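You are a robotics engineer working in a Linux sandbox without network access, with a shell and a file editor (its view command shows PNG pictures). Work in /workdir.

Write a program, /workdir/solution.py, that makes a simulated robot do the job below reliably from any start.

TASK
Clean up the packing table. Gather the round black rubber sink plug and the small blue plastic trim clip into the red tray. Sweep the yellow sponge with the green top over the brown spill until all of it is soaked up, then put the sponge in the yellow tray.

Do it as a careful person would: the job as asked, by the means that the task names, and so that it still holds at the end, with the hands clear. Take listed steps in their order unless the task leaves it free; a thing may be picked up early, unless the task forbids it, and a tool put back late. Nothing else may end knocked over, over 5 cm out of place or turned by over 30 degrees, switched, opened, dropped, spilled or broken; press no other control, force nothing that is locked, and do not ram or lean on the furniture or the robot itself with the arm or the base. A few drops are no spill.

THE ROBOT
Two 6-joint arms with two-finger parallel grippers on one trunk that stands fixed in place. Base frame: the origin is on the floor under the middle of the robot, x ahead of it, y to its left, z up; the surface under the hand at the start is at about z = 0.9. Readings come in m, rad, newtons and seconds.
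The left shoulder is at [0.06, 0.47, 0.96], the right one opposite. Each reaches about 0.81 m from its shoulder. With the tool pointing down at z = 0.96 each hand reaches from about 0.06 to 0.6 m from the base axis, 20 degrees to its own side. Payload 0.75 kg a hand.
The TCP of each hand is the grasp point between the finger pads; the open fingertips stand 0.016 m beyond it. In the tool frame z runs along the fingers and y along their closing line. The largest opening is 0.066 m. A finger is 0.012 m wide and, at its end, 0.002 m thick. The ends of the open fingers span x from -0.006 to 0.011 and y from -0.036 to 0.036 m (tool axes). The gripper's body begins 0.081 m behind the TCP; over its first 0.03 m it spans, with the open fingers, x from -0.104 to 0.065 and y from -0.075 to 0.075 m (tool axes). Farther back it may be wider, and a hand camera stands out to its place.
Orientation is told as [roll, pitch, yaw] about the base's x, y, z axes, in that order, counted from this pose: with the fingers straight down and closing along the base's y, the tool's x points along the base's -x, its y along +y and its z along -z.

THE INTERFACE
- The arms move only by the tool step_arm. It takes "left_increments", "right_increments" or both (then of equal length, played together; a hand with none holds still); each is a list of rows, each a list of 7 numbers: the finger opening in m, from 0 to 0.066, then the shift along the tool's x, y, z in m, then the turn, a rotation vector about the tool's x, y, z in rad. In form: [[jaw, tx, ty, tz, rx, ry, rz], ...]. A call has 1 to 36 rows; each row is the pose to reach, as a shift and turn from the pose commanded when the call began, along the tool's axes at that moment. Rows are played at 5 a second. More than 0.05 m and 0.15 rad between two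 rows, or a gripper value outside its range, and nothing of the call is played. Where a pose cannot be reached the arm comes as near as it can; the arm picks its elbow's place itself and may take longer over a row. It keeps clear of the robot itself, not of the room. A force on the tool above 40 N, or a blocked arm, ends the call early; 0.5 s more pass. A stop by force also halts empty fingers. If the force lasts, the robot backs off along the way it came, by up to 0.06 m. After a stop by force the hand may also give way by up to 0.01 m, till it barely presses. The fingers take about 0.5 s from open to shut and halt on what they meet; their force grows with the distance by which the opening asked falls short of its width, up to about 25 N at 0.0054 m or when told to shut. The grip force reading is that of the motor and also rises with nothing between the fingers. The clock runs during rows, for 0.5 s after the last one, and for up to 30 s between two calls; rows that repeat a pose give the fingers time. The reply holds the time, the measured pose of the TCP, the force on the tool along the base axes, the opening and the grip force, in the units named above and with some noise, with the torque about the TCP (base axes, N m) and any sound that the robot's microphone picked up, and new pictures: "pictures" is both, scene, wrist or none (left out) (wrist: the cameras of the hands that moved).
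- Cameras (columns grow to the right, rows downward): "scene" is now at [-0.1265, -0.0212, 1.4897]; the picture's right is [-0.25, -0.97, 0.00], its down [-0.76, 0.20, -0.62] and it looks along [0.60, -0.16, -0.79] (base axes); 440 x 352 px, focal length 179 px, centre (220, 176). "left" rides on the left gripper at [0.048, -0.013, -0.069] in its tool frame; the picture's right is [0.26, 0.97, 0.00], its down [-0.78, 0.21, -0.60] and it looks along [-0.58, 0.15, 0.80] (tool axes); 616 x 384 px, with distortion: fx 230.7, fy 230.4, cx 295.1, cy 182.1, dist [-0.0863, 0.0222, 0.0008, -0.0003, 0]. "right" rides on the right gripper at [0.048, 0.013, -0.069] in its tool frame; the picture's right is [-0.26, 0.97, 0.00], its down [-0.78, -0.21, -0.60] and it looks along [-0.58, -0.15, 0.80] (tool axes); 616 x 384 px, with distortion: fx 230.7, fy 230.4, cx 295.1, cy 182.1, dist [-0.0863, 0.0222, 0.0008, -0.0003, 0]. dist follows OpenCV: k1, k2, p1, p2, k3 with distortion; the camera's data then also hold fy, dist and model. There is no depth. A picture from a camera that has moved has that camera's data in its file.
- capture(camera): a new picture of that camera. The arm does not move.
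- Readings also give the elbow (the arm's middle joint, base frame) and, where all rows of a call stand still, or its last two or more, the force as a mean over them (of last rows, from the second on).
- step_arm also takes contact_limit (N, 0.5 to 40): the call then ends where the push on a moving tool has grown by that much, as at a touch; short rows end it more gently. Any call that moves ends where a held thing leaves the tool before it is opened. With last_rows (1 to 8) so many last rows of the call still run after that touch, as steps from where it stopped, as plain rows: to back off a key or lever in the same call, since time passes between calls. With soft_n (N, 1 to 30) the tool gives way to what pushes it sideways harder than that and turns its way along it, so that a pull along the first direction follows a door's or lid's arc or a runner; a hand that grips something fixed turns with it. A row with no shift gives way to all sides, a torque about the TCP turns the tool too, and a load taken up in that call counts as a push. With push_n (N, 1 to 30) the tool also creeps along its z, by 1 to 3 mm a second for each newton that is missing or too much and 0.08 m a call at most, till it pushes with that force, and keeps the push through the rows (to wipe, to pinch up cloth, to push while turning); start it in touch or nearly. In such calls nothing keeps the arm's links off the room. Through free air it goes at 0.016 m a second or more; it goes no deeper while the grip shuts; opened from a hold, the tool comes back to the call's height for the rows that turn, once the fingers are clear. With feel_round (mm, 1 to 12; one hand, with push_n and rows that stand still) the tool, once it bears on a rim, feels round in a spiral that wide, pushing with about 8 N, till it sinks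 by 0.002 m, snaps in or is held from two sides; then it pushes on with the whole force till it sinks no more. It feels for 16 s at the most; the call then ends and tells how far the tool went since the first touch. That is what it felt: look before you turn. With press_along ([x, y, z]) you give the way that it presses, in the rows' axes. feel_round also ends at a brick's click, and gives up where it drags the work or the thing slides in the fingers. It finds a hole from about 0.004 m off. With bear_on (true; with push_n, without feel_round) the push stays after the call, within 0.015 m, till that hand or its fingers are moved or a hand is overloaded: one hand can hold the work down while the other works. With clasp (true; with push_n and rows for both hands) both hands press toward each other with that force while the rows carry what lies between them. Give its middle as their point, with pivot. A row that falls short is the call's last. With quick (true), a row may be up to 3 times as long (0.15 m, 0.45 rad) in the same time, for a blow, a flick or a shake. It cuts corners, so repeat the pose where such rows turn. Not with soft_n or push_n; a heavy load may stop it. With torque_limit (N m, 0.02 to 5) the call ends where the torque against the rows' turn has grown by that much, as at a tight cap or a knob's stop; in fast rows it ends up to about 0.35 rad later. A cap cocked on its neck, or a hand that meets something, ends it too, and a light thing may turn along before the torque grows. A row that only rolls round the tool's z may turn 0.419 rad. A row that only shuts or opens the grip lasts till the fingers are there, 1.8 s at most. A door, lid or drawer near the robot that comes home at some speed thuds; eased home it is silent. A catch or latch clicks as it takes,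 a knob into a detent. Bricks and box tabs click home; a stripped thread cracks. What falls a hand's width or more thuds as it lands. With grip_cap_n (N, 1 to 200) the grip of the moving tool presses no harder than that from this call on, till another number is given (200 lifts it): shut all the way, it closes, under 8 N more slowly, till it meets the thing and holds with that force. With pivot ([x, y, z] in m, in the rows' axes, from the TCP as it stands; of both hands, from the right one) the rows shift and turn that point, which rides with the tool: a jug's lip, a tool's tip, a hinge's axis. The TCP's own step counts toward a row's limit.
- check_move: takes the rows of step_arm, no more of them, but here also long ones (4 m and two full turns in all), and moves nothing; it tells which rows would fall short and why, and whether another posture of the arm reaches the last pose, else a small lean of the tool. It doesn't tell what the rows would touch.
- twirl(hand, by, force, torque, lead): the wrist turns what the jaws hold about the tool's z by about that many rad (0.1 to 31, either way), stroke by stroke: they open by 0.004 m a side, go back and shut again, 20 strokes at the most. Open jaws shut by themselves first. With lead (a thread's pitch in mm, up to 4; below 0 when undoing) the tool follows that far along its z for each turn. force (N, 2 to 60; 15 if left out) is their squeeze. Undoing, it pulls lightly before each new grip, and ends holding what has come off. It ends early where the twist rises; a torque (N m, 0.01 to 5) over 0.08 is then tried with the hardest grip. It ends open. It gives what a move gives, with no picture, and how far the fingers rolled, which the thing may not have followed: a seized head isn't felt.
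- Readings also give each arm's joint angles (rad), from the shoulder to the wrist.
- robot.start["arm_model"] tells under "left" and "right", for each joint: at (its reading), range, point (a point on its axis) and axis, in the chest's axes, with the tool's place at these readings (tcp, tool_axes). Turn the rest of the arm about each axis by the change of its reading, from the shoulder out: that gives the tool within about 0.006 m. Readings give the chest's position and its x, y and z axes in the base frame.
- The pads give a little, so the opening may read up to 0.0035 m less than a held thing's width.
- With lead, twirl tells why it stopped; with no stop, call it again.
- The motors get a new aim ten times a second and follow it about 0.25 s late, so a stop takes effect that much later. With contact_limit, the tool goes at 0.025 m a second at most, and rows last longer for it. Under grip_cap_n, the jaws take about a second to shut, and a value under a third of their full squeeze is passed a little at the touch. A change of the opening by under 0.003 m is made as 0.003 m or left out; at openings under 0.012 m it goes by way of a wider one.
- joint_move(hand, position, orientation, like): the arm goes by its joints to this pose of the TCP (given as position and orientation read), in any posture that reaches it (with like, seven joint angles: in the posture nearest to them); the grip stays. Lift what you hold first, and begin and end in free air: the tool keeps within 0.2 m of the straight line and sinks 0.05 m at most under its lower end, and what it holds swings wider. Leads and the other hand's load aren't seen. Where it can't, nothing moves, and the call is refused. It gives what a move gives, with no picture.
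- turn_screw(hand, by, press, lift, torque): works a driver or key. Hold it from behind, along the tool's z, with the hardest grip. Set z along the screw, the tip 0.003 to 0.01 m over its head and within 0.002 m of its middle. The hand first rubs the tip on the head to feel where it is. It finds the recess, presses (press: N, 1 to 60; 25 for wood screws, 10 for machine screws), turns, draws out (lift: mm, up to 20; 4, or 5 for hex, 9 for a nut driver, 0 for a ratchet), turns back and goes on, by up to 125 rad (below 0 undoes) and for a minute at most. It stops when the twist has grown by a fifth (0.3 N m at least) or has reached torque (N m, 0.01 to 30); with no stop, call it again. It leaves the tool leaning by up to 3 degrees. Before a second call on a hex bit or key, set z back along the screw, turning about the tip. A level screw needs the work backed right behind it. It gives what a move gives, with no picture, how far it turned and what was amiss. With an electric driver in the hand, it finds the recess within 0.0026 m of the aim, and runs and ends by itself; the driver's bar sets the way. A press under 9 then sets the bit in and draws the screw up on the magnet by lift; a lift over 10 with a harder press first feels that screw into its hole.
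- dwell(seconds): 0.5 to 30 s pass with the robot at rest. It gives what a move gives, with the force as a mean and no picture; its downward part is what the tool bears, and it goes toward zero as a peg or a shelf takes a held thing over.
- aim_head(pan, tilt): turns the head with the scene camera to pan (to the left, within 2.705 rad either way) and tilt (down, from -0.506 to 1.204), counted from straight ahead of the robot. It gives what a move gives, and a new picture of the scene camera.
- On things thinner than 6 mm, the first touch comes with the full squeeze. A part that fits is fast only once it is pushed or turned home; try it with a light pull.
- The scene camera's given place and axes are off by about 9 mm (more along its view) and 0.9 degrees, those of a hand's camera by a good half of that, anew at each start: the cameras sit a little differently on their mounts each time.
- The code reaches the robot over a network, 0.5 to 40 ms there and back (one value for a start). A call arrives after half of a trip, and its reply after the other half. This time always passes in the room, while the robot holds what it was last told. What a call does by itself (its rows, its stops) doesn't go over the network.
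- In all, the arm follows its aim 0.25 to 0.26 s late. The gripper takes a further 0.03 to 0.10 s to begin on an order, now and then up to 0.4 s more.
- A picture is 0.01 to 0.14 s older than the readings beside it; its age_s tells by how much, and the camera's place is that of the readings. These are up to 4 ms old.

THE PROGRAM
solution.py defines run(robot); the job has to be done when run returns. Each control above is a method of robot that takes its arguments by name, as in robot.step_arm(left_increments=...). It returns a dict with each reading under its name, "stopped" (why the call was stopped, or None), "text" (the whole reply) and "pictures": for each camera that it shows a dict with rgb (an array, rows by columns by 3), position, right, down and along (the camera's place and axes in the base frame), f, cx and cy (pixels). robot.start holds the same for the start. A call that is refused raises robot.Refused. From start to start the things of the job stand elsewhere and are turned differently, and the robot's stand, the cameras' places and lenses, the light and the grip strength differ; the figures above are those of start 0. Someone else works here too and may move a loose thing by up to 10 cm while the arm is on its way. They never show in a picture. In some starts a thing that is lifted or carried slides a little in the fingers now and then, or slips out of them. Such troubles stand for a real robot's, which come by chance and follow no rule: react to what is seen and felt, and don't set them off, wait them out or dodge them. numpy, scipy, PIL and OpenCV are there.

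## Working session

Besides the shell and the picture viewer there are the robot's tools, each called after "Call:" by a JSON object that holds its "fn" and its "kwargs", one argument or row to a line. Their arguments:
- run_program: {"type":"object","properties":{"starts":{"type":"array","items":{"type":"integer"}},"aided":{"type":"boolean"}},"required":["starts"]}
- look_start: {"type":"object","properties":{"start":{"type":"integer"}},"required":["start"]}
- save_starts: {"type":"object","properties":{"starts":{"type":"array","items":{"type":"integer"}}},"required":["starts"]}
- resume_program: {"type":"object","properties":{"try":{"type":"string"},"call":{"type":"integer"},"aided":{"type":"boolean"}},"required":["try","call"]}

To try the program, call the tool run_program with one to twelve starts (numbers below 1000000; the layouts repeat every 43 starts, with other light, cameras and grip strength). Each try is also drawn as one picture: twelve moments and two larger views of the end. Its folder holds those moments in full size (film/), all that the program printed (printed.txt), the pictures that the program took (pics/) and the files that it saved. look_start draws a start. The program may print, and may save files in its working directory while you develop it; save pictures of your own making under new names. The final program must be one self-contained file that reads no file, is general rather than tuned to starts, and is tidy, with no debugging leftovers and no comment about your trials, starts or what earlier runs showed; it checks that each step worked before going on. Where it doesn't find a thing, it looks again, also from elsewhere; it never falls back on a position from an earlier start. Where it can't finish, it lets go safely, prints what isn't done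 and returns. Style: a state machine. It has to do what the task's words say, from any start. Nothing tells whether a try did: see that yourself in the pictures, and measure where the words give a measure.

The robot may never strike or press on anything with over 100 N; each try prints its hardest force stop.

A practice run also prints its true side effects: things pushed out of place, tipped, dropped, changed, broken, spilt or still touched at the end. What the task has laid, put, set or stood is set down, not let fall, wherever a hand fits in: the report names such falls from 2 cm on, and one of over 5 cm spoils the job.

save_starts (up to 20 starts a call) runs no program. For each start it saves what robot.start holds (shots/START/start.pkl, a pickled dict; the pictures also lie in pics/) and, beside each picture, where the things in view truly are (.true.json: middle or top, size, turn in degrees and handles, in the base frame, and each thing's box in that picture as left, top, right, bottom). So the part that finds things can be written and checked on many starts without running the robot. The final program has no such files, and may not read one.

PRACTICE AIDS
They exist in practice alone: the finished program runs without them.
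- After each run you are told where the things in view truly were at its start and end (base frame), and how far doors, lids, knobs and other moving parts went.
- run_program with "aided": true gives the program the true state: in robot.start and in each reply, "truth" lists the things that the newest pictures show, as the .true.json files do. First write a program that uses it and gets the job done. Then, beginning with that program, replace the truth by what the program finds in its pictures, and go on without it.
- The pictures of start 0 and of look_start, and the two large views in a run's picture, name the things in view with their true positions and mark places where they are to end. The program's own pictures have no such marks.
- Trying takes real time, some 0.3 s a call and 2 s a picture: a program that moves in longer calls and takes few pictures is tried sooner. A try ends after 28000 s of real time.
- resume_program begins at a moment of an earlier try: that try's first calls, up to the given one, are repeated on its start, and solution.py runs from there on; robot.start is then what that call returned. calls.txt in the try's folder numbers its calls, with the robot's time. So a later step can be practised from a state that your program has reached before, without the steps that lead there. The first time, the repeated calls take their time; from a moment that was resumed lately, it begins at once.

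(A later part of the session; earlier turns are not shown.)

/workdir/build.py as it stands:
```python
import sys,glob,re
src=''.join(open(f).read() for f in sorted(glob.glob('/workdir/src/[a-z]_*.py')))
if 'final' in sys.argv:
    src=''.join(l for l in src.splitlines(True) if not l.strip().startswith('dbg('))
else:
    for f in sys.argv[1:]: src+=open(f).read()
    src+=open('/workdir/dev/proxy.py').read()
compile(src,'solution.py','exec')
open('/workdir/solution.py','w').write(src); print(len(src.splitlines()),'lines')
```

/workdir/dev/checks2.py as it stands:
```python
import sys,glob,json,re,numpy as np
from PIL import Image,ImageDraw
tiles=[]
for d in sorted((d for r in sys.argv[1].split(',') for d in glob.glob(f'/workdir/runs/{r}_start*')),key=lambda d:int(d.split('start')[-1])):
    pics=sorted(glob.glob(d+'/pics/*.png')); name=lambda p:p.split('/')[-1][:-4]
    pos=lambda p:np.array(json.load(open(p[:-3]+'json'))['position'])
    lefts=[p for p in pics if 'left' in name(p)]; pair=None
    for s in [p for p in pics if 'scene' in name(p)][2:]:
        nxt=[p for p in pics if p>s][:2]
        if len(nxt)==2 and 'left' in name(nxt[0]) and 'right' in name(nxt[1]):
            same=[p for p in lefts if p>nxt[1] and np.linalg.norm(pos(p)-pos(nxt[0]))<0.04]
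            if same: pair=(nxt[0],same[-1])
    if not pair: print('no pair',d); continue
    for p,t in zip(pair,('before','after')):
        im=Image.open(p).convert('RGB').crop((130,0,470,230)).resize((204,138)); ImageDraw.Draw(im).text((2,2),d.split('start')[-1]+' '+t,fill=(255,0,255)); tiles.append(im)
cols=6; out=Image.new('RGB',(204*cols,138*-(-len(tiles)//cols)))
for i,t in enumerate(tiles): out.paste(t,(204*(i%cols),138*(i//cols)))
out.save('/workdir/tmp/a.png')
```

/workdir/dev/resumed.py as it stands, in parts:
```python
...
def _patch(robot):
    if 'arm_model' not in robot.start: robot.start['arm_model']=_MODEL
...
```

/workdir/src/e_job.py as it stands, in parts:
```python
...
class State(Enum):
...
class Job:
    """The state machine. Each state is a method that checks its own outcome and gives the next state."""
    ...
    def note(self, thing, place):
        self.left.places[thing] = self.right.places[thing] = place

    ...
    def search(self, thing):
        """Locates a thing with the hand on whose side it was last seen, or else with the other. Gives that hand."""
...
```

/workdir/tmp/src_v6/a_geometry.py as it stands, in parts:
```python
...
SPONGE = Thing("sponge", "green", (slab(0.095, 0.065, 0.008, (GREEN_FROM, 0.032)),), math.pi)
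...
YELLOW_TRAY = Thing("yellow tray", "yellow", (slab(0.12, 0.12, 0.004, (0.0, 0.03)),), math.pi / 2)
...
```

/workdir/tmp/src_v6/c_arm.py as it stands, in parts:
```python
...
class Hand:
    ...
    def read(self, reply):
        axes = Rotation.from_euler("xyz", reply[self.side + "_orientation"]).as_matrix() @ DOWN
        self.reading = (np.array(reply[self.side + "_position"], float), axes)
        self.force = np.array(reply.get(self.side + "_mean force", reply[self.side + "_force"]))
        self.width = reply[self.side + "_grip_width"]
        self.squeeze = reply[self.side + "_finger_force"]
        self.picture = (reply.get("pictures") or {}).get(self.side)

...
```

```bash
cd /workdir && python3 - <<'E'
import re,glob,numpy as np
o=[[],[],[]]
for f in glob.glob('/workdir/runs/0[6-9]*/trace.txt'):
    t=open(f).read()
    m=re.search(r'STATE STOW_SPONGE(.*?)STATE',t,re.S)
    if m:
        s=re.findall(r'watched \[(.*?)\]',m[1])
        for k,x in enumerate(s[:3]): o[k].append((round(float(np.hypot(*np.array(x.split(),float)[:2])),1),f.split('/')[-2]))
for k in o:
    k.sort(); print(len(k),np.percentile([x[0] for x in k],[50,90]),k[-7:])
E
cat runs/097_start752/pics/233_right.json | head -c 600; echo; sed -n '195,235p' runs/097_start752/calls.txt | tr '\n' ';'
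```

```text
91 [1.2 3.3] [(3.6, '086_start482'), (3.7, '065_start349'), (4.4, '064_start340'), (4.6, '068_start372'), (5.0, '070_start386'), (5.2, '061_start28'), (7.8, '062_start286')]
88 [2.6  5.73] [(6.3, '061_start28'), (6.9, '066_start362'), (7.2, '066_start360'), (7.5, '065_start353'), (8.6, '064_start343'), (11.1, '070_start386'), (22.8, '062_start286')]
38 [3.3  9.24] [(7.8, '086_start630'), (8.2, '070_start389'), (8.7, '068_start375'), (10.5, '068_start374'), (10.6, '070_start383'), (16.4, '086_start460'), (57.8, '070_start382')]
{"position": [0.4353, -0.2035, 1.1252], "right": [-0.3269, 0.945, -0.0105], "down": [0.6189, 0.2224, 0.7533], "along": [0.7142, 0.2397, -0.6576], "f": 230.7, "cx": 295.1, "cy": 182.1, "fy": 230.4, "dist": [-0.0863, 0.0222, 0.0008, -0.0003, 0], "model": "radial", "age_s": 0.106}
195 327.4 s step_arm;196 330.1 s step_arm;197 331.7 s step_arm;198 335.3 s step_arm;199 338.1 s step_arm;200 339.2 s step_arm;201 340.4 s step_arm;202 341.5 s step_arm;203 342.7 s step_arm;204 343.8 s step_arm;205 345.0 s step_arm;206 346.1 s step_arm;207 347.3 s step_arm;208 348.4 s step_arm;209 349.6 s step_arm;210 350.8 s step_arm;211 351.9 s step_arm;212 354.7 s step_arm;213 355.6 s step_arm;214 357.0 s step_arm;215 357.9 s step_arm;216 361.5 s step_arm;217 364.9 s step_arm;218 366.1 s step_arm;219 367.0 s step_arm;220 368.1 s step_arm;221 369.2 s step_arm;222 370.3 s step_arm;223 371.4 s step_arm;224 372.6 s step_arm;225 373.7 s step_arm;226 374.8 s step_arm;227 375.9 s step_arm;228 377.0 s step_arm;229 378.3 s step_arm;230 379.3 s step_arm;231 380.9 s step_arm;232 381.8 s step_arm;233 383.0 s step_arm;234 384.4 s step_arm;235 385.1 s step_arm;
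```

```bash
cd /workdir && cat > solution.py <<'E'
def run(robot):
    print(robot.start['right_position'], robot.start['right_orientation'], robot.start['right_force'])
E
```

```text
(no output)
```

Call:
{"fn": "resume_program", "kwargs": {
  "try": "097_start752",
  "call": 204
}}

```text
start 752: the program ran to its end; ended at 344 s after 0 calls; force stops 0; side effects: none; picture: runs/099_start752/film.png
truly, at the start (base frame, m): trim clip middle [0.38, 0.125, 0.909], turned -7.0 degrees; parts tray middle [0.488, 0.161, 0.92], turned -89.0 degrees; sink plug middle [0.538, -0.017, 0.91], turned 109.0 degrees; sponge middle [0.432, -0.273, 0.916]; parts tray middle [0.562, -0.161, 0.915], turned -98.0 degrees; brake pad box middle [0.38, -0.45, 0.937], turned -86.0 degrees
truly, at the end (base frame, m): trim clip middle [0.47, 0.17, 0.913], turned -8.0 degrees; parts tray middle [0.493, 0.164, 0.92], turned -89.0 degrees; sink plug middle [0.506, 0.147, 0.914], turned 87.0 degrees; sponge middle [0.541, -0.152, 0.916]; parts tray middle [0.646, -0.196, 0.915], turned -99.0 degrees; open job card middle [0.71, -0.43, 0.914], turned 90.0 degrees; tape dispenser middle [0.891, -0.041, 0.936], turned 66.0 degrees; brake pad box middle [0.38, -0.45, 0.937], turned -86.0 degrees; marker pen middle [0.801, 0.164, 0.909], turned 55.0 degrees; top packing table drawer middle [0.425, -0.405, 0.72], slid to 0.0 (shut 0.0, open 0.336)
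truly, parts that move: top packing table drawer slides from 0 (shut) to 336 (open) mm: 0 at the start, 0 to 0 on the way, 0 at the end; second packing table drawer slides from 0 (shut) to 336 (open) mm: 0 at the start, 0 to 0 on the way, 0 at the end
[0.6097, -0.1532, 0.9603] [-0.028, -0.587, -0.019] [-18.7, -13.1, -1.9]
```

Call:
{"fn": "resume_program", "kwargs": {
  "try": "097_start752",
  "call": 209
}}

```text
start 752: the program ran to its end; ended at 350 s after 0 calls; force stops 0; side effects: empty tray is still touched; picture: runs/100_start752/film.png
truly, at the start (base frame, m): trim clip middle [0.38, 0.125, 0.909], turned -7.0 degrees; parts tray middle [0.488, 0.161, 0.92], turned -89.0 degrees; sink plug middle [0.538, -0.017, 0.91], turned 109.0 degrees; sponge middle [0.432, -0.273, 0.916]; parts tray middle [0.562, -0.161, 0.915], turned -98.0 degrees; brake pad box middle [0.38, -0.45, 0.937], turned -86.0 degrees
truly, at the end (base frame, m): trim clip middle [0.47, 0.17, 0.913], turned -8.0 degrees; parts tray middle [0.493, 0.164, 0.92], turned -89.0 degrees; sink plug middle [0.506, 0.147, 0.914], turned 87.0 degrees; sponge middle [0.541, -0.152, 0.916]; parts tray middle [0.646, -0.196, 0.915], turned -99.0 degrees; open job card middle [0.71, -0.43, 0.914], turned 90.0 degrees; tape dispenser middle [0.891, -0.041, 0.936], turned 66.0 degrees; brake pad box middle [0.38, -0.45, 0.937], turned -86.0 degrees; top packing table drawer middle [0.425, -0.405, 0.72], slid to 0.0 (shut 0.0, open 0.336); marker pen middle [0.801, 0.164, 0.909], turned 55.0 degrees; oil filter box middle [0.446, -0.066, 0.532], turned -88.0 degrees
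truly, parts that move: top packing table drawer slides from 0 (shut) to 336 (open) mm: 0 at the start, 0 to 0 on the way, 0 at the end
[0.6122, -0.155, 0.9337] [-0.038, -0.571, -0.037] [1.4, 1.3, 8.4]
```

```bash
cd /workdir && python3 build.py final
```

```text
1594 lines
```

```bash
cd /workdir && cat > tmp/o.py <<'E'

def run(robot):
    _patch(robot)
    j=Job(robot); j.goals=[SPONGE]; j.tray_found=True
    def survey():
        Job.survey(j); j.note(YELLOW_TRAY,np.array([0.57,-0.16,1.4])); return State.FIND_SPONGE
    j.survey=survey
    j.run()
E
python3 build.py dev/resumed.py tmp/o.py
```

```text
1655 lines
```

Call:
{"fn": "resume_program", "kwargs": {
  "try": "097_start752",
  "call": 197
}}

```text
start 752: the program ran to its end; ended at 434 s after 70 calls; force stops 0; side effects: none; picture: runs/101_start752/film.png
truly, at the start (base frame, m): trim clip middle [0.38, 0.125, 0.909], turned -7.0 degrees; parts tray middle [0.488, 0.161, 0.92], turned -89.0 degrees; sink plug middle [0.538, -0.017, 0.91], turned 109.0 degrees; sponge middle [0.432, -0.273, 0.916]; parts tray middle [0.562, -0.161, 0.915], turned -98.0 degrees; brake pad box middle [0.38, -0.45, 0.937], turned -86.0 degrees
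truly, at the end (base frame, m): trim clip middle [0.47, 0.17, 0.913], turned -8.0 degrees; parts tray middle [0.493, 0.164, 0.92], turned -89.0 degrees; sink plug middle [0.506, 0.147, 0.914], turned 87.0 degrees; sponge middle [0.647, -0.212, 0.92]; parts tray middle [0.645, -0.208, 0.915], turned -98.0 degrees; brake pad box middle [0.38, -0.45, 0.937], turned -86.0 degrees; fuel filter box middle [0.38, -0.63, 0.97], turned -98.0 degrees
truly, parts that move: top packing table drawer slides from 0 (shut) to 336 (open) mm: 0 at the start, 0 to 0 on the way, 0 at the end; second packing table drawer slides from 0 (shut) to 336 (open) mm: 0 at the start, 0 to 0 on the way, 0 at the end; scanner clear key slides from 0 (shut) to 4 (open) mm: -0 at the start, -0 to -0 on the way, -0 at the end
The job is done.
```

```bash
cd /workdir && python3 build.py final; grep -E "STATE|SETBACK|yellow tray|see sponge" runs/101_start752/trace.txt | cut -c1-150 | uniq | head -40
```

```text
1594 lines
STATE SURVEY
    head {'red tray': array([0.4998, 0.1589, 0.    ]), 'brake pad box': array([ 0.377 , -0.4636,  1.5708]), 'yellow tray': array([ 0.6544, -0.2141,  1
STATE FIND_SPONGE
    see sponge  [ 0.5462 -0.1482  3.0852] twist [4.4 1.  0. ] rise 0.0042
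    fit yellow tray [ 0.6599 -0.1977  4.5157] err [ 0.1 -1.8] -0.0007 match 0.89 misfit 0.44 shown 0.79 belied 0.02
STATE PICK_SPONGE
    see sponge  [ 0.5465 -0.1543 -0.0438] twist [ 3.1  2.2 -0.1] rise 0.0015
    see sponge  [ 0.5466 -0.153  -0.032 ] twist [ 2.5  2.1 -0.1] rise 0.0010
    see sponge  [ 0.5461 -0.1529 -0.0307] twist [ 2.5  1.9 -0.1] rise 0.0011
    see sponge  [ 0.5465 -0.153  -0.032 ] twist [ 2.6  2.  -0.1] rise 0.0010
    see sponge  [ 0.5459 -0.1523 -0.0327] twist [ 2.6  1.9 -0.1] rise 0.0011
    see sponge  [ 0.5457 -0.1522 -0.0317] twist [ 2.7  1.9 -0.1] rise 0.0011
    see sponge  [ 0.5459 -0.1519 -0.0329] twist [ 2.8  2.  -0.1] rise 0.0010
    see sponge  [ 0.5455 -0.1518 -0.0359] twist [ 2.8  2.  -0.1] rise 0.0010
    see sponge  [ 0.5456 -0.152  -0.0386] twist [ 2.5  1.7 -0.1] rise 0.0001
    see sponge  [ 0.5474 -0.1538  3.0188] twist [ 2.6  1.5 -0.1] rise 0.0006
    see sponge  [ 0.5478 -0.155   2.9689] twist [ 2.7  1.5 -0. ] rise 0.0007
STATE STOW_SPONGE
    fit yellow tray [ 0.5294 -0.0953  1.1853] err [3.2 4.7] -0.0076 match 0.63 misfit 2.81 shown 0.49 belied 0.16
    fit yellow tray [ 0.6441 -0.2034  1.4186] err [ 0.8 -1.2] -0.0003 match 0.95 misfit 0.29 shown 0.83 belied 0.02
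    see yellow tray  [ 0.6441 -0.2034  1.4186] twist [ 0.8 -1.2  0. ] rise -0.0003
    fit yellow tray [ 0.6479 -0.2093  1.4153] err [-0.3 -0.2] -0.0009 match 0.82 misfit 0.39 shown 0.64 belied 0.08
    see yellow tray  [ 0.6479 -0.2093  1.4153] twist [ 0.5 -1.3  0. ] rise -0.0012
STATE SEAT_SPONGE
STATE LEAVE_SPONGE
STATE FIND_SPONGE
    see sponge  [ 0.6523 -0.2137  0.5569] twist [ 1.9  0.6 -0. ] rise 0.0012
    fit yellow tray [ 0.6505 -0.2079  2.9717] err [ 0.7 -0.5] 0.004 match 0.60 misfit 0.18 shown 0.49 belied 0.02
STATE WITHDRAW
```

```bash
cd /workdir && python3 build.py final && python3 dev/lint.py | grep -v "\[\]"; awk 'length>120' solution.py; grep -n -E "dbg|open\(|pickle|truth" solution.py; cp solution.py tmp/final_v8.py; rm -rf tmp/src_v8; cp -r src tmp/src_v8
```

```text
1594 lines
unused top ['run']
stored never read set()
```

Call:
{"fn": "run_program", "kwargs": {
  "starts": [760,761,762,763,764,765,766,767,768,769,770,771]
}}

```text
start 760: the program ran to its end; ended at 276 s after 148 calls; force stops 0; side effects: none; picture: runs/102_start760/film.png
truly, at the start (base frame, m): trim clip middle [0.385, 0.239, 0.909], turned 73.0 degrees; parts tray middle [0.41, 0.031, 0.92], turned 170.0 degrees; sink plug middle [0.562, 0.122, 0.91], turned 87.0 degrees; sponge middle [0.411, -0.287, 0.916]; parts tray middle [0.6, -0.174, 0.915], turned -83.0 degrees; brake pad box middle [0.38, -0.45, 0.937], turned -86.0 degrees
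truly, at the end (base frame, m): trim clip middle [0.382, 0.044, 0.912], turned 158.0 degrees; parts tray middle [0.41, 0.03, 0.92], turned 170.0 degrees; sink plug middle [0.422, 0.013, 0.914], turned 69.0 degrees; sponge middle [0.602, -0.174, 0.92]; parts tray middle [0.599, -0.175, 0.915], turned -83.0 degrees; brake pad box middle [0.38, -0.45, 0.937], turned -86.0 degrees; fuel filter box middle [0.38, -0.63, 0.97], turned -98.0 degrees
truly, parts that move: top packing table drawer slides from 0 (shut) to 336 (open) mm: 0 at the start, 0 to 0 on the way, 0 at the end; second packing table drawer slides from 0 (shut) to 336 (open) mm: 0 at the start, 0 to 0 on the way, 0 at the end
The job is done.

start 761: the program ran to its end; ended at 282 s after 152 calls; force stops 0; side effects: none; picture: runs/102_start761/film.png
truly, at the start (base frame, m): trim clip middle [0.489, 0.33, 0.909], turned 171.0 degrees; parts tray middle [0.404, 0.085, 0.92], turned -24.0 degrees; sink plug middle [0.691, 0.277, 0.91], turned -131.0 degrees; sponge middle [0.334, -0.215, 0.916]; parts tray middle [0.661, -0.062, 0.915], turned -58.0 degrees; brake pad box middle [0.43, -0.4, 0.937], turned -86.0 degrees
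truly, at the end (base frame, m): trim clip middle [0.394, 0.102, 0.913], turned 160.0 degrees; parts tray middle [0.414, 0.084, 0.92], turned -25.0 degrees; sink plug middle [0.426, 0.069, 0.914], turned 174.0 degrees; sponge middle [0.666, -0.059, 0.92]; parts tray middle [0.661, -0.062, 0.915], turned -58.0 degrees; fuel filter box middle [0.43, -0.58, 0.97], turned -98.0 degrees; brake pad box middle [0.43, -0.4, 0.937], turned -86.0 degrees; parts tray middle [0.42, -0.8, 0.93], turned -90.0 degrees
truly, parts that move: top packing table drawer slides from 0 (shut) to 336 (open) mm: 0 at the start, 0 to 0 on the way, 0 at the end; second packing table drawer slides from 0 (shut) to 336 (open) mm: 0 at the start, 0 to 0 on the way, 0 at the end
The job is done.

start 762: the program ran to its end; ended at 307 s after 173 calls; force stops 0; side effects: none; picture: runs/102_start762/film.png
truly, at the start (base frame, m): trim clip middle [0.445, 0.24, 0.909], turned 156.0 degrees; parts tray middle [0.547, 0.018, 0.92], turned 15.0 degrees; sink plug middle [0.53, 0.232, 0.91], turned 170.0 degrees; sponge middle [0.496, -0.258, 0.916]; parts tray middle [0.654, -0.143, 0.915], turned -27.0 degrees; brake pad box middle [0.43, -0.4, 0.937], turned -86.0 degrees
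truly, at the end (base frame, m): trim clip middle [0.532, 0.046, 0.913], turned 111.0 degrees; parts tray middle [0.542, 0.031, 0.92], turned 17.0 degrees; sink plug middle [0.566, 0.014, 0.914], turned 147.0 degrees; sponge middle [0.659, -0.143, 0.92]; parts tray middle [0.654, -0.143, 0.915], turned -27.0 degrees; fuel filter box middle [0.43, -0.58, 0.97], turned -98.0 degrees; brake pad box middle [0.43, -0.4, 0.937], turned -86.0 degrees; parts tray middle [0.42, -0.8, 0.93], turned -90.0 degrees
truly, parts that move: top packing table drawer slides from 0 (shut) to 336 (open) mm: 0 at the start, 0 to 0 on the way, 0 at the end; scanner clear key slides from 0 (shut) to 4 (open) mm: -0 at the start, -0 to -0 on the way, -0 at the end; second packing table drawer slides from 0 (shut) to 336 (open) mm: 0 at the start, 0 to 0 on the way, 0 at the end
The job is done.

start 763: the program ran to its end; ended at 277 s after 151 calls; force stops 0; side effects: none; picture: runs/102_start763/film.png
truly, at the start (base frame, m): trim clip middle [0.357, 0.131, 0.909], turned -132.0 degrees; parts tray middle [0.488, -0.023, 0.92], turned -179.0 degrees; sink plug middle [0.584, 0.175, 0.91], turned 58.0 degrees; sponge middle [0.358, -0.223, 0.916]; parts tray middle [0.66, -0.186, 0.915], turned 0.0 degrees; brake pad box middle [0.38, -0.45, 0.937], turned -86.0 degrees
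truly, at the end (base frame, m): trim clip middle [0.483, -0.011, 0.913], turned -81.0 degrees; parts tray middle [0.489, -0.017, 0.92], turned -178.0 degrees; sink plug middle [0.505, -0.041, 0.914], turned 27.0 degrees; sponge middle [0.661, -0.186, 0.92]; parts tray middle [0.659, -0.186, 0.915], turned 0.0 degrees; brake pad box middle [0.38, -0.45, 0.937], turned -86.0 degrees; fuel filter box middle [0.38, -0.63, 0.97], turned -98.0 degrees
truly, parts that move: top packing table drawer slides from 0 (shut) to 336 (open) mm: 0 at the start, 0 to 0 on the way, 0 at the end; scanner clear key slides from 0 (shut) to 4 (open) mm: -0 at the start, -0 to -0 on the way, -0 at the end; second packing table drawer slides from 0 (shut) to 336 (open) mm: 0 at the start, 0 to 0 on the way, 0 at the end
The job is done.

start 764: the program ran to its end; ended at 302 s after 161 calls; force stops 0; side effects: none; picture: runs/102_start764/film.png
truly, at the start (base frame, m): trim clip middle [0.299, 0.245, 0.909], turned 65.0 degrees; parts tray middle [0.412, 0.266, 0.92], turned -97.0 degrees; sink plug middle [0.672, 0.252, 0.91], turned -129.0 degrees; sponge middle [0.381, -0.195, 0.916]; parts tray middle [0.58, -0.118, 0.917], turned -96.0 degrees; brake pad box middle [0.38, -0.35, 0.937], turned -86.0 degrees
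truly, at the end (base frame, m): trim clip middle [0.384, 0.272, 0.913], turned 178.0 degrees; parts tray middle [0.412, 0.266, 0.92], turned -97.0 degrees; sink plug middle [0.425, 0.248, 0.914], turned -161.0 degrees; sponge middle [0.583, -0.111, 0.922]; parts tray middle [0.58, -0.118, 0.917], turned -96.0 degrees; fuel filter box middle [0.38, -0.53, 0.97], turned -98.0 degrees; brake pad box middle [0.38, -0.35, 0.937], turned -86.0 degrees; parts tray middle [0.37, -0.75, 0.93], turned -90.0 degrees
truly, parts that move: top packing table drawer slides from 0 (shut) to 336 (open) mm: 0 at the start, 0 to 0 on the way, 0 at the end; scanner clear key slides from 0 (shut) to 4 (open) mm: -0 at the start, -0 to -0 on the way, -0 at the end; second packing table drawer slides from 0 (shut) to 336 (open) mm: 0 at the start, 0 to 0 on the way, 0 at the end
The job is done.

start 765: the program ran to its end; ended at 268 s after 145 calls; force stops 0; side effects: none; picture: runs/102_start765/film.png
truly, at the start (base frame, m): trim clip middle [0.36, 0.277, 0.909], turned -107.0 degrees; parts tray middle [0.349, 0.093, 0.92], turned 67.0 degrees; sink plug middle [0.584, 0.188, 0.91], turned -32.0 degrees; sponge middle [0.293, -0.179, 0.916]; parts tray middle [0.519, -0.181, 0.915], turned -93.0 degrees; brake pad box middle [0.38, -0.4, 0.937], turned -86.0 degrees
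truly, at the end (base frame, m): parts tray middle [0.355, 0.095, 0.92], turned 66.0 degrees; sink plug middle [0.362, 0.074, 0.914], turned -73.0 degrees; sponge middle [0.518, -0.181, 0.92]; parts tray middle [0.519, -0.181, 0.915], turned -93.0 degrees; fuel filter box middle [0.38, -0.58, 0.97], turned -98.0 degrees; brake pad box middle [0.38, -0.4, 0.937], turned -86.0 degrees; parts tray middle [0.37, -0.8, 0.93], turned -90.0 degrees
truly, parts that move: top packing table drawer slides from 0 (shut) to 336 (open) mm: 0 at the start, 0 to 0 on the way, 0 at the end; scanner clear key slides from 0 (shut) to 4 (open) mm: -0 at the start, -0 to -0 on the way, -0 at the end; second packing table drawer slides from 0 (shut) to 336 (open) mm: 0 at the start, 0 to 0 on the way, 0 at the end
The job is done.

start 766: the program ran to its end; ended at 273 s after 146 calls; force stops 0; side effects: none; picture: runs/102_start766/film.png
truly, at the start (base frame, m): trim clip middle [0.447, 0.26, 0.909], turned -55.0 degrees; parts tray middle [0.47, 0.025, 0.92], turned -100.0 degrees; sink plug middle [0.528, 0.168, 0.91], turned 153.0 degrees; sponge middle [0.337, -0.236, 0.916]; parts tray middle [0.587, -0.204, 0.915], turned 81.0 degrees; brake pad box middle [0.43, -0.45, 0.937], turned -86.0 degrees
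truly, at the end (base frame, m): trim clip middle [0.459, 0.03, 0.913], turned -20.0 degrees; parts tray middle [0.473, 0.027, 0.92], turned -100.0 degrees; sink plug middle [0.489, 0.008, 0.914], turned 133.0 degrees; sponge middle [0.587, -0.202, 0.92]; parts tray middle [0.587, -0.204, 0.915], turned 81.0 degrees; brake pad box middle [0.43, -0.45, 0.937], turned -86.0 degrees; fuel filter box middle [0.43, -0.63, 0.97], turned -98.0 degrees
truly, parts that move: top packing table drawer slides from 0 (shut) to 336 (open) mm: 0 at the start, 0 to 0 on the way, 0 at the end; second packing table drawer slides from 0 (shut) to 336 (open) mm: 0 at the start, 0 to 0 on the way, 0 at the end
PICK_PART: the sink plug is not where it was
The job is done.

start 767: the program ran to its end; ended at 294 s after 160 calls; force stops 0; side effects: none; picture: runs/102_start767/film.png
truly, at the start (base frame, m): trim clip middle [0.515, 0.37, 0.909], turned 167.0 degrees; parts tray middle [0.399, 0.143, 0.92], turned 71.0 degrees; sink plug middle [0.702, 0.27, 0.91], turned 37.0 degrees; sponge middle [0.496, -0.196, 0.916]; parts tray middle [0.571, -0.054, 0.915], turned 166.0 degrees; brake pad box middle [0.43, -0.35, 0.937], turned -86.0 degrees
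truly, at the end (base frame, m): trim clip middle [0.369, 0.159, 0.913], turned 178.0 degrees; parts tray middle [0.396, 0.145, 0.92], turned 71.0 degrees; sink plug middle [0.402, 0.125, 0.914], turned -11.0 degrees; sponge middle [0.572, -0.058, 0.92]; parts tray middle [0.571, -0.054, 0.915], turned 166.0 degrees; fuel filter box middle [0.43, -0.53, 0.97], turned -98.0 degrees; brake pad box middle [0.43, -0.35, 0.937], turned -86.0 degrees; parts tray middle [0.42, -0.75, 0.93], turned -90.0 degrees
truly, parts that move: top packing table drawer slides from 0 (shut) to 336 (open) mm: 0 at the start, 0 to 0 on the way, 0 at the end; scanner clear key slides from 0 (shut) to 4 (open) mm: -0 at the start, -0 to -0 on the way, -0 at the end; second packing table drawer slides from 0 (shut) to 336 (open) mm: 0 at the start, 0 to 0 on the way, 0 at the end
The job is done.

start 768: the program ran to its end; ended at 303 s after 169 calls; force stops 0; side effects: none; picture: runs/102_start768/film.png
truly, at the start (base frame, m): trim clip middle [0.266, 0.105, 0.909], turned 52.0 degrees; parts tray middle [0.413, 0.03, 0.92], turned 97.0 degrees; sink plug middle [0.448, 0.176, 0.91], turned 90.0 degrees; sponge middle [0.378, -0.299, 0.916]; parts tray middle [0.566, -0.132, 0.915], turned 82.0 degrees; brake pad box middle [0.38, -0.45, 0.937], turned -86.0 degrees
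truly, at the end (base frame, m): trim clip middle [0.4, 0.058, 0.913], turned 102.0 degrees; parts tray middle [0.41, 0.034, 0.92], turned 98.0 degrees; sink plug middle [0.43, 0.018, 0.914], turned 85.0 degrees; sponge middle [0.543, -0.084, 0.92]; parts tray middle [0.54, -0.081, 0.915], turned 79.0 degrees; brake pad box middle [0.38, -0.45, 0.937], turned -86.0 degrees; fuel filter box middle [0.38, -0.63, 0.97], turned -98.0 degrees
truly, parts that move: top packing table drawer slides from 0 (shut) to 336 (open) mm: 0 at the start, 0 to 0 on the way, 0 at the end; scanner clear key slides from 0 (shut) to 4 (open) mm: -0 at the start, -0 to -0 on the way, -0 at the end; second packing table drawer slides from 0 (shut) to 336 (open) mm: 0 at the start, 0 to 0 on the way, 0 at the end
FIND_TRAY: the yellow tray is not where it was
The job is done.

start 769: the program ran to its end; ended at 260 s after 141 calls; force stops 0; side effects: none; picture: runs/102_start769/film.png
truly, at the start (base frame, m): trim clip middle [0.339, 0.298, 0.909], turned 84.0 degrees; parts tray middle [0.321, 0.141, 0.92], turned 12.0 degrees; sink plug middle [0.563, 0.221, 0.91], turned 111.0 degrees; sponge middle [0.305, -0.153, 0.916]; parts tray middle [0.515, -0.116, 0.915], turned -42.0 degrees; brake pad box middle [0.38, -0.35, 0.937], turned -86.0 degrees
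truly, at the end (base frame, m): trim clip middle [0.309, 0.167, 0.913], turned 103.0 degrees; parts tray middle [0.314, 0.143, 0.92], turned 12.0 degrees; sink plug middle [0.334, 0.129, 0.914], turned 97.0 degrees; sponge middle [0.516, -0.116, 0.92]; parts tray middle [0.515, -0.116, 0.915], turned -42.0 degrees; fuel filter box middle [0.38, -0.53, 0.97], turned -98.0 degrees; brake pad box middle [0.38, -0.35, 0.937], turned -86.0 degrees; parts tray middle [0.37, -0.75, 0.93], turned -90.0 degrees
truly, parts that move: top packing table drawer slides from 0 (shut) to 336 (open) mm: 0 at the start, 0 to 0 on the way, 0 at the end; second packing table drawer slides from 0 (shut) to 336 (open) mm: 0 at the start, 0 to 0 on the way, 0 at the end
The job is done.

start 770: the program ran to its end; ended at 329 s after 181 calls; force stops 0; side effects: none; picture: runs/102_start770/film.png
truly, at the start (base frame, m): trim clip middle [0.362, 0.194, 0.909], turned 67.0 degrees; parts tray middle [0.362, 0.021, 0.92], turned 159.0 degrees; sink plug middle [0.613, 0.011, 0.91], turned 56.0 degrees; sponge middle [0.431, -0.292, 0.916]; parts tray middle [0.623, -0.203, 0.915], turned -75.0 degrees; brake pad box middle [0.38, -0.45, 0.937], turned -86.0 degrees
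truly, at the end (base frame, m): trim clip middle [0.345, 0.033, 0.913], turned 165.0 degrees; parts tray middle [0.367, 0.019, 0.92], turned 159.0 degrees; sink plug middle [0.373, 0.002, 0.914], turned 37.0 degrees; sponge middle [0.628, -0.206, 0.92]; parts tray middle [0.623, -0.203, 0.915], turned -75.0 degrees; brake pad box middle [0.38, -0.45, 0.937], turned -86.0 degrees; fuel filter box middle [0.38, -0.63, 0.97], turned -98.0 degrees
truly, parts that move: top packing table drawer slides from 0 (shut) to 336 (open) mm: 0 at the start, 0 to 0 on the way, 0 at the end; scanner clear key slides from 0 (shut) to 4 (open) mm: -0 at the start, -0 to -0 on the way, -0 at the end; second packing table drawer slides from 0 (shut) to 336 (open) mm: 0 at the start, 0 to 0 on the way, 0 at the end
PICK_SPONGE: the sponge is not where it was
The job is done.

start 771: the program ran to its end; ended at 294 s after 170 calls; force stops 0; side effects: none; picture: runs/102_start771/film.png
truly, at the start (base frame, m): trim clip middle [0.379, 0.293, 0.909], turned 176.0 degrees; parts tray middle [0.367, 0.086, 0.92], turned 12.0 degrees; sink plug middle [0.58, 0.087, 0.91], turned -142.0 degrees; sponge middle [0.294, -0.191, 0.916]; parts tray middle [0.583, -0.155, 0.915], turned 3.0 degrees; brake pad box middle [0.38, -0.4, 0.937], turned -86.0 degrees
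truly, at the end (base frame, m): trim clip middle [0.368, 0.113, 0.913], turned 91.0 degrees; parts tray middle [0.371, 0.086, 0.92], turned 11.0 degrees; sink plug middle [0.392, 0.073, 0.914], turned -140.0 degrees; sponge middle [0.584, -0.16, 0.92]; parts tray middle [0.583, -0.155, 0.915], turned 3.0 degrees; fuel filter box middle [0.38, -0.58, 0.97], turned -98.0 degrees; brake pad box middle [0.38, -0.4, 0.937], turned -86.0 degrees; parts tray middle [0.37, -0.8, 0.93], turned -90.0 degrees
truly, parts that move: top packing table drawer slides from 0 (shut) to 336 (open) mm: 0 at the start, 0 to 0 on the way, 0 at the end; scanner clear key slides from 0 (shut) to 4 (open) mm: -0 at the start, -0 to -0 on the way, -0 at the end; second packing table drawer slides from 0 (shut) to 336 (open) mm: 0 at the start, 0 to 0 on the way, 0 at the end
The job is done.
```

```bash
cd /workdir && cmp solution.py tmp/final_v8.py && echo same && python3 dev/checks2.py 102; python3 dev/trays.py 102; ls tmp/*.png | head; wc -l solution.py
```

```text
same
tmp/a.png
tmp/a066.png
tmp/a068.png
tmp/a079.png
tmp/a080.png
tmp/a086.png
tmp/b.png
tmp/br.png
tmp/c.png
1594 solution.py
```

View /workdir/tmp/a.png

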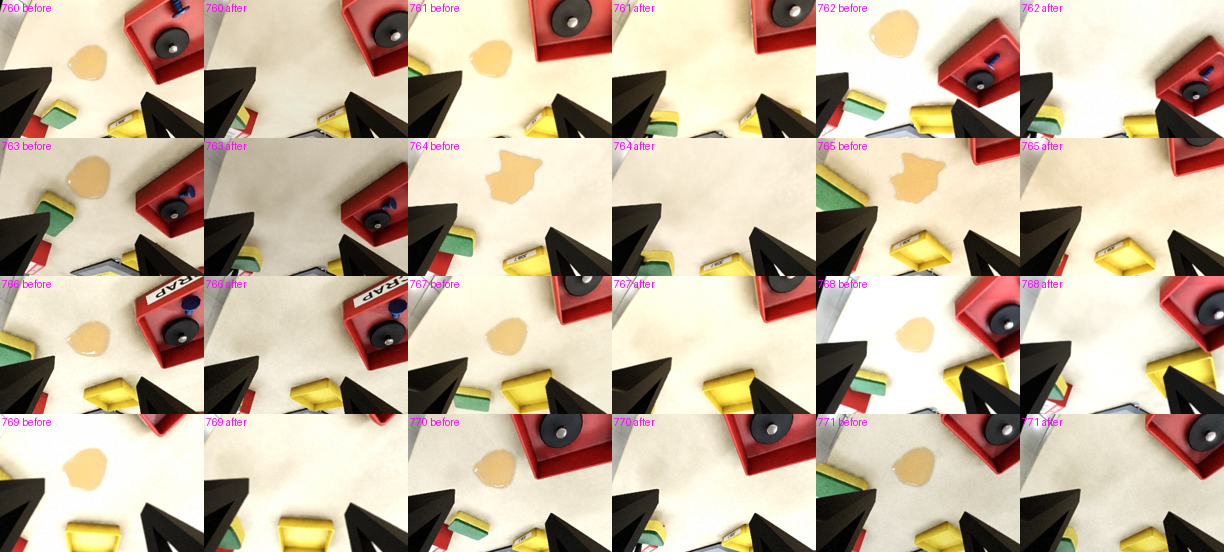

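View /workdir/tmp/b.png

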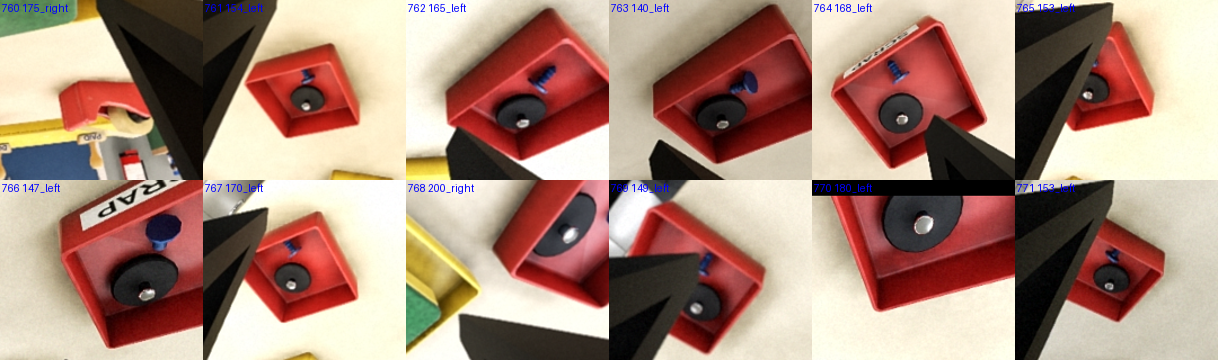

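```bash
cd /workdir && cat dev/checks2.py dev/trays.py dev/strip.py; ls; ls -d */ | head -30
```

```text
import sys,glob,json,re,numpy as np
from PIL import Image,ImageDraw
tiles=[]
for d in sorted((d for r in sys.argv[1].split(',') for d in glob.glob(f'/workdir/runs/{r}_start*')),key=lambda d:int(d.split('start')[-1])):
    pics=sorted(glob.glob(d+'/pics/*.png')); name=lambda p:p.split('/')[-1][:-4]
    pos=lambda p:np.array(json.load(open(p[:-3]+'json'))['position'])
    lefts=[p for p in pics if 'left' in name(p)]; pair=None
    for s in [p for p in pics if 'scene' in name(p)][2:]:
        nxt=[p for p in pics if p>s][:2]
        if len(nxt)==2 and 'left' in name(nxt[0]) and 'right' in name(nxt[1]):
            same=[p for p in lefts if p>nxt[1] and np.linalg.norm(pos(p)-pos(nxt[0]))<0.04]
            if same: pair=(nxt[0],same[-1])
    if not pair: print('no pair',d); continue
    for p,t in zip(pair,('before','after')):
        im=Image.open(p).convert('RGB').crop((130,0,470,230)).resize((204,138)); ImageDraw.Draw(im).text((2,2),d.split('start')[-1]+' '+t,fill=(255,0,255)); tiles.append(im)
cols=6; out=Image.new('RGB',(204*cols,138*-(-len(tiles)//cols)))
for i,t in enumerate(tiles): out.paste(t,(204*(i%cols),138*(i//cols)))
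out.save('/workdir/tmp/a.png')
# last close picture of the red tray (the one before the right hand's first look for the yellow tray), per run
import sys,glob,json,numpy as np
from PIL import Image,ImageDraw
tiles=[]
dirs=sorted((d for r in sys.argv[1].split(',') for d in glob.glob(f'/workdir/runs/{r}_start*')),key=lambda d:int(d.split('start')[-1]))
if len(sys.argv)>2: dirs=[d for d in dirs if d.split('start')[-1] in sys.argv[2:]]
for d in dirs:
    pics=sorted(glob.glob(d+'/pics/*.png')); best=None
    for p in pics:
        if 'scene' in p.split('/')[-1]: continue
        a=np.asarray(Image.open(p).convert('RGB')).astype(int); r,g,b=a[...,0],a[...,1],a[...,2]
        red=(r-np.maximum(g,b)>0.35*r)&(r>60)
        c=red[40:260,170:450]
        if c.sum()>3500 and json.load(open(p[:-3]+'json'))['position'][1]>-0.2:
            v,u=np.nonzero(c); best=(p,int(np.median(u))+170,int(np.median(v))+40)
    if not best: print('none',d); continue
    p,u,v=best
    im=Image.open(p).convert('RGB').crop((u-90,v-80,u+90,v+80)).resize((203,180)); ImageDraw.Draw(im).text((2,2),d.split('start')[-1]+' '+p.split('/')[-1][:-4],fill=(0,0,255)); tiles.append(im)
cols=6; out=Image.new('RGB',(203*min(cols,len(tiles)),180*-(-len(tiles)//cols)))
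for i,t in enumerate(tiles): out.paste(t,(203*(i%cols),180*(i//cols)))
out.save('/workdir/tmp/b.png')
import sys
from PIL import Image,ImageDraw
run,ns=sys.argv[1],sys.argv[2:]
o=Image.new('RGB',(4*308,192*-(-len(ns)//4)))
for i,n in enumerate(ns):
    im=Image.open(f'/workdir/runs/{run}/pics/{n}.png').convert('RGB').resize((308,192)); ImageDraw.Draw(im).text((2,2),n,fill=(255,0,255)); o.paste(im,(308*(i%4),192*(i//4)))
o.save('/workdir/tmp/b.png')
build.py
dev
geo.py
mont.py
pics
runs
shots
solution.py
src
start0
tmp
tr.sh
dev/
pics/
runs/
shots/
src/
start0/
tmp/
```

```bash
cd /workdir && cat runs/102_start765/printed.txt | tail -30; ls runs/102_start765 runs/102_start765/pics | tr '\n' ' '
```

```text
The job is done.
runs/102_start765: calls.txt film film.png pics printed.txt solution.py  runs/102_start765/pics: 000_left.json 000_left.png 000_right.json 000_right.png 000_scene.json 000_scene.png 001_left.json 001_left.png 002_right.json 002_right.png 004_scene.json 004_scene.png 005_left.json 005_left.png 006_left.json 006_left.png 008_left.json 008_left.png 009_left.json 009_left.png 024_left.json 024_left.png 041_left.json 041_left.png 043_left.json 043_left.png 044_left.json 044_left.png 045_left.json 045_left.png 047_left.json 047_left.png 048_left.json 048_left.png 050_left.json 050_left.png 062_left.json 062_left.png 079_left.json 079_left.png 082_right.json 082_right.png 083_right.json 083_right.png 085_left.json 085_left.png 086_right.json 086_right.png 090_scene.json 090_scene.png 091_left.json 091_left.png 094_right.json 094_right.png 095_right.json 095_right.png 096_right.json 096_right.png 099_right.json 099_right.png 100_right.json 100_right.png 101_right.json 101_right.png 102_right.json 102_right.png 103_right.json 103_right.png 104_right.json 104_right.png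 105_right.json 105_right.png 107_right.json 107_right.png 108_right.json 108_right.png 109_right.json 109_right.png 110_right.json 110_right.png 114_right.json 114_right.png 139_right.json 139_right.png 140_left.json 140_left.png 143_left.json 143_left.png 145_right.json 145_right.png 146_left.json 146_left.png 153_left.json 153_left.png 157_right.json 157_right.png 169_right.json 169_right.png 172_right.json 172_right.png 174_right.json 174_right.png 
```

```bash
cd /workdir && python3 dev/strip.py 102_start765 062_left 079_left 082_right 083_right 085_left 086_right 140_left 153_left
```

```text
(no output)
```

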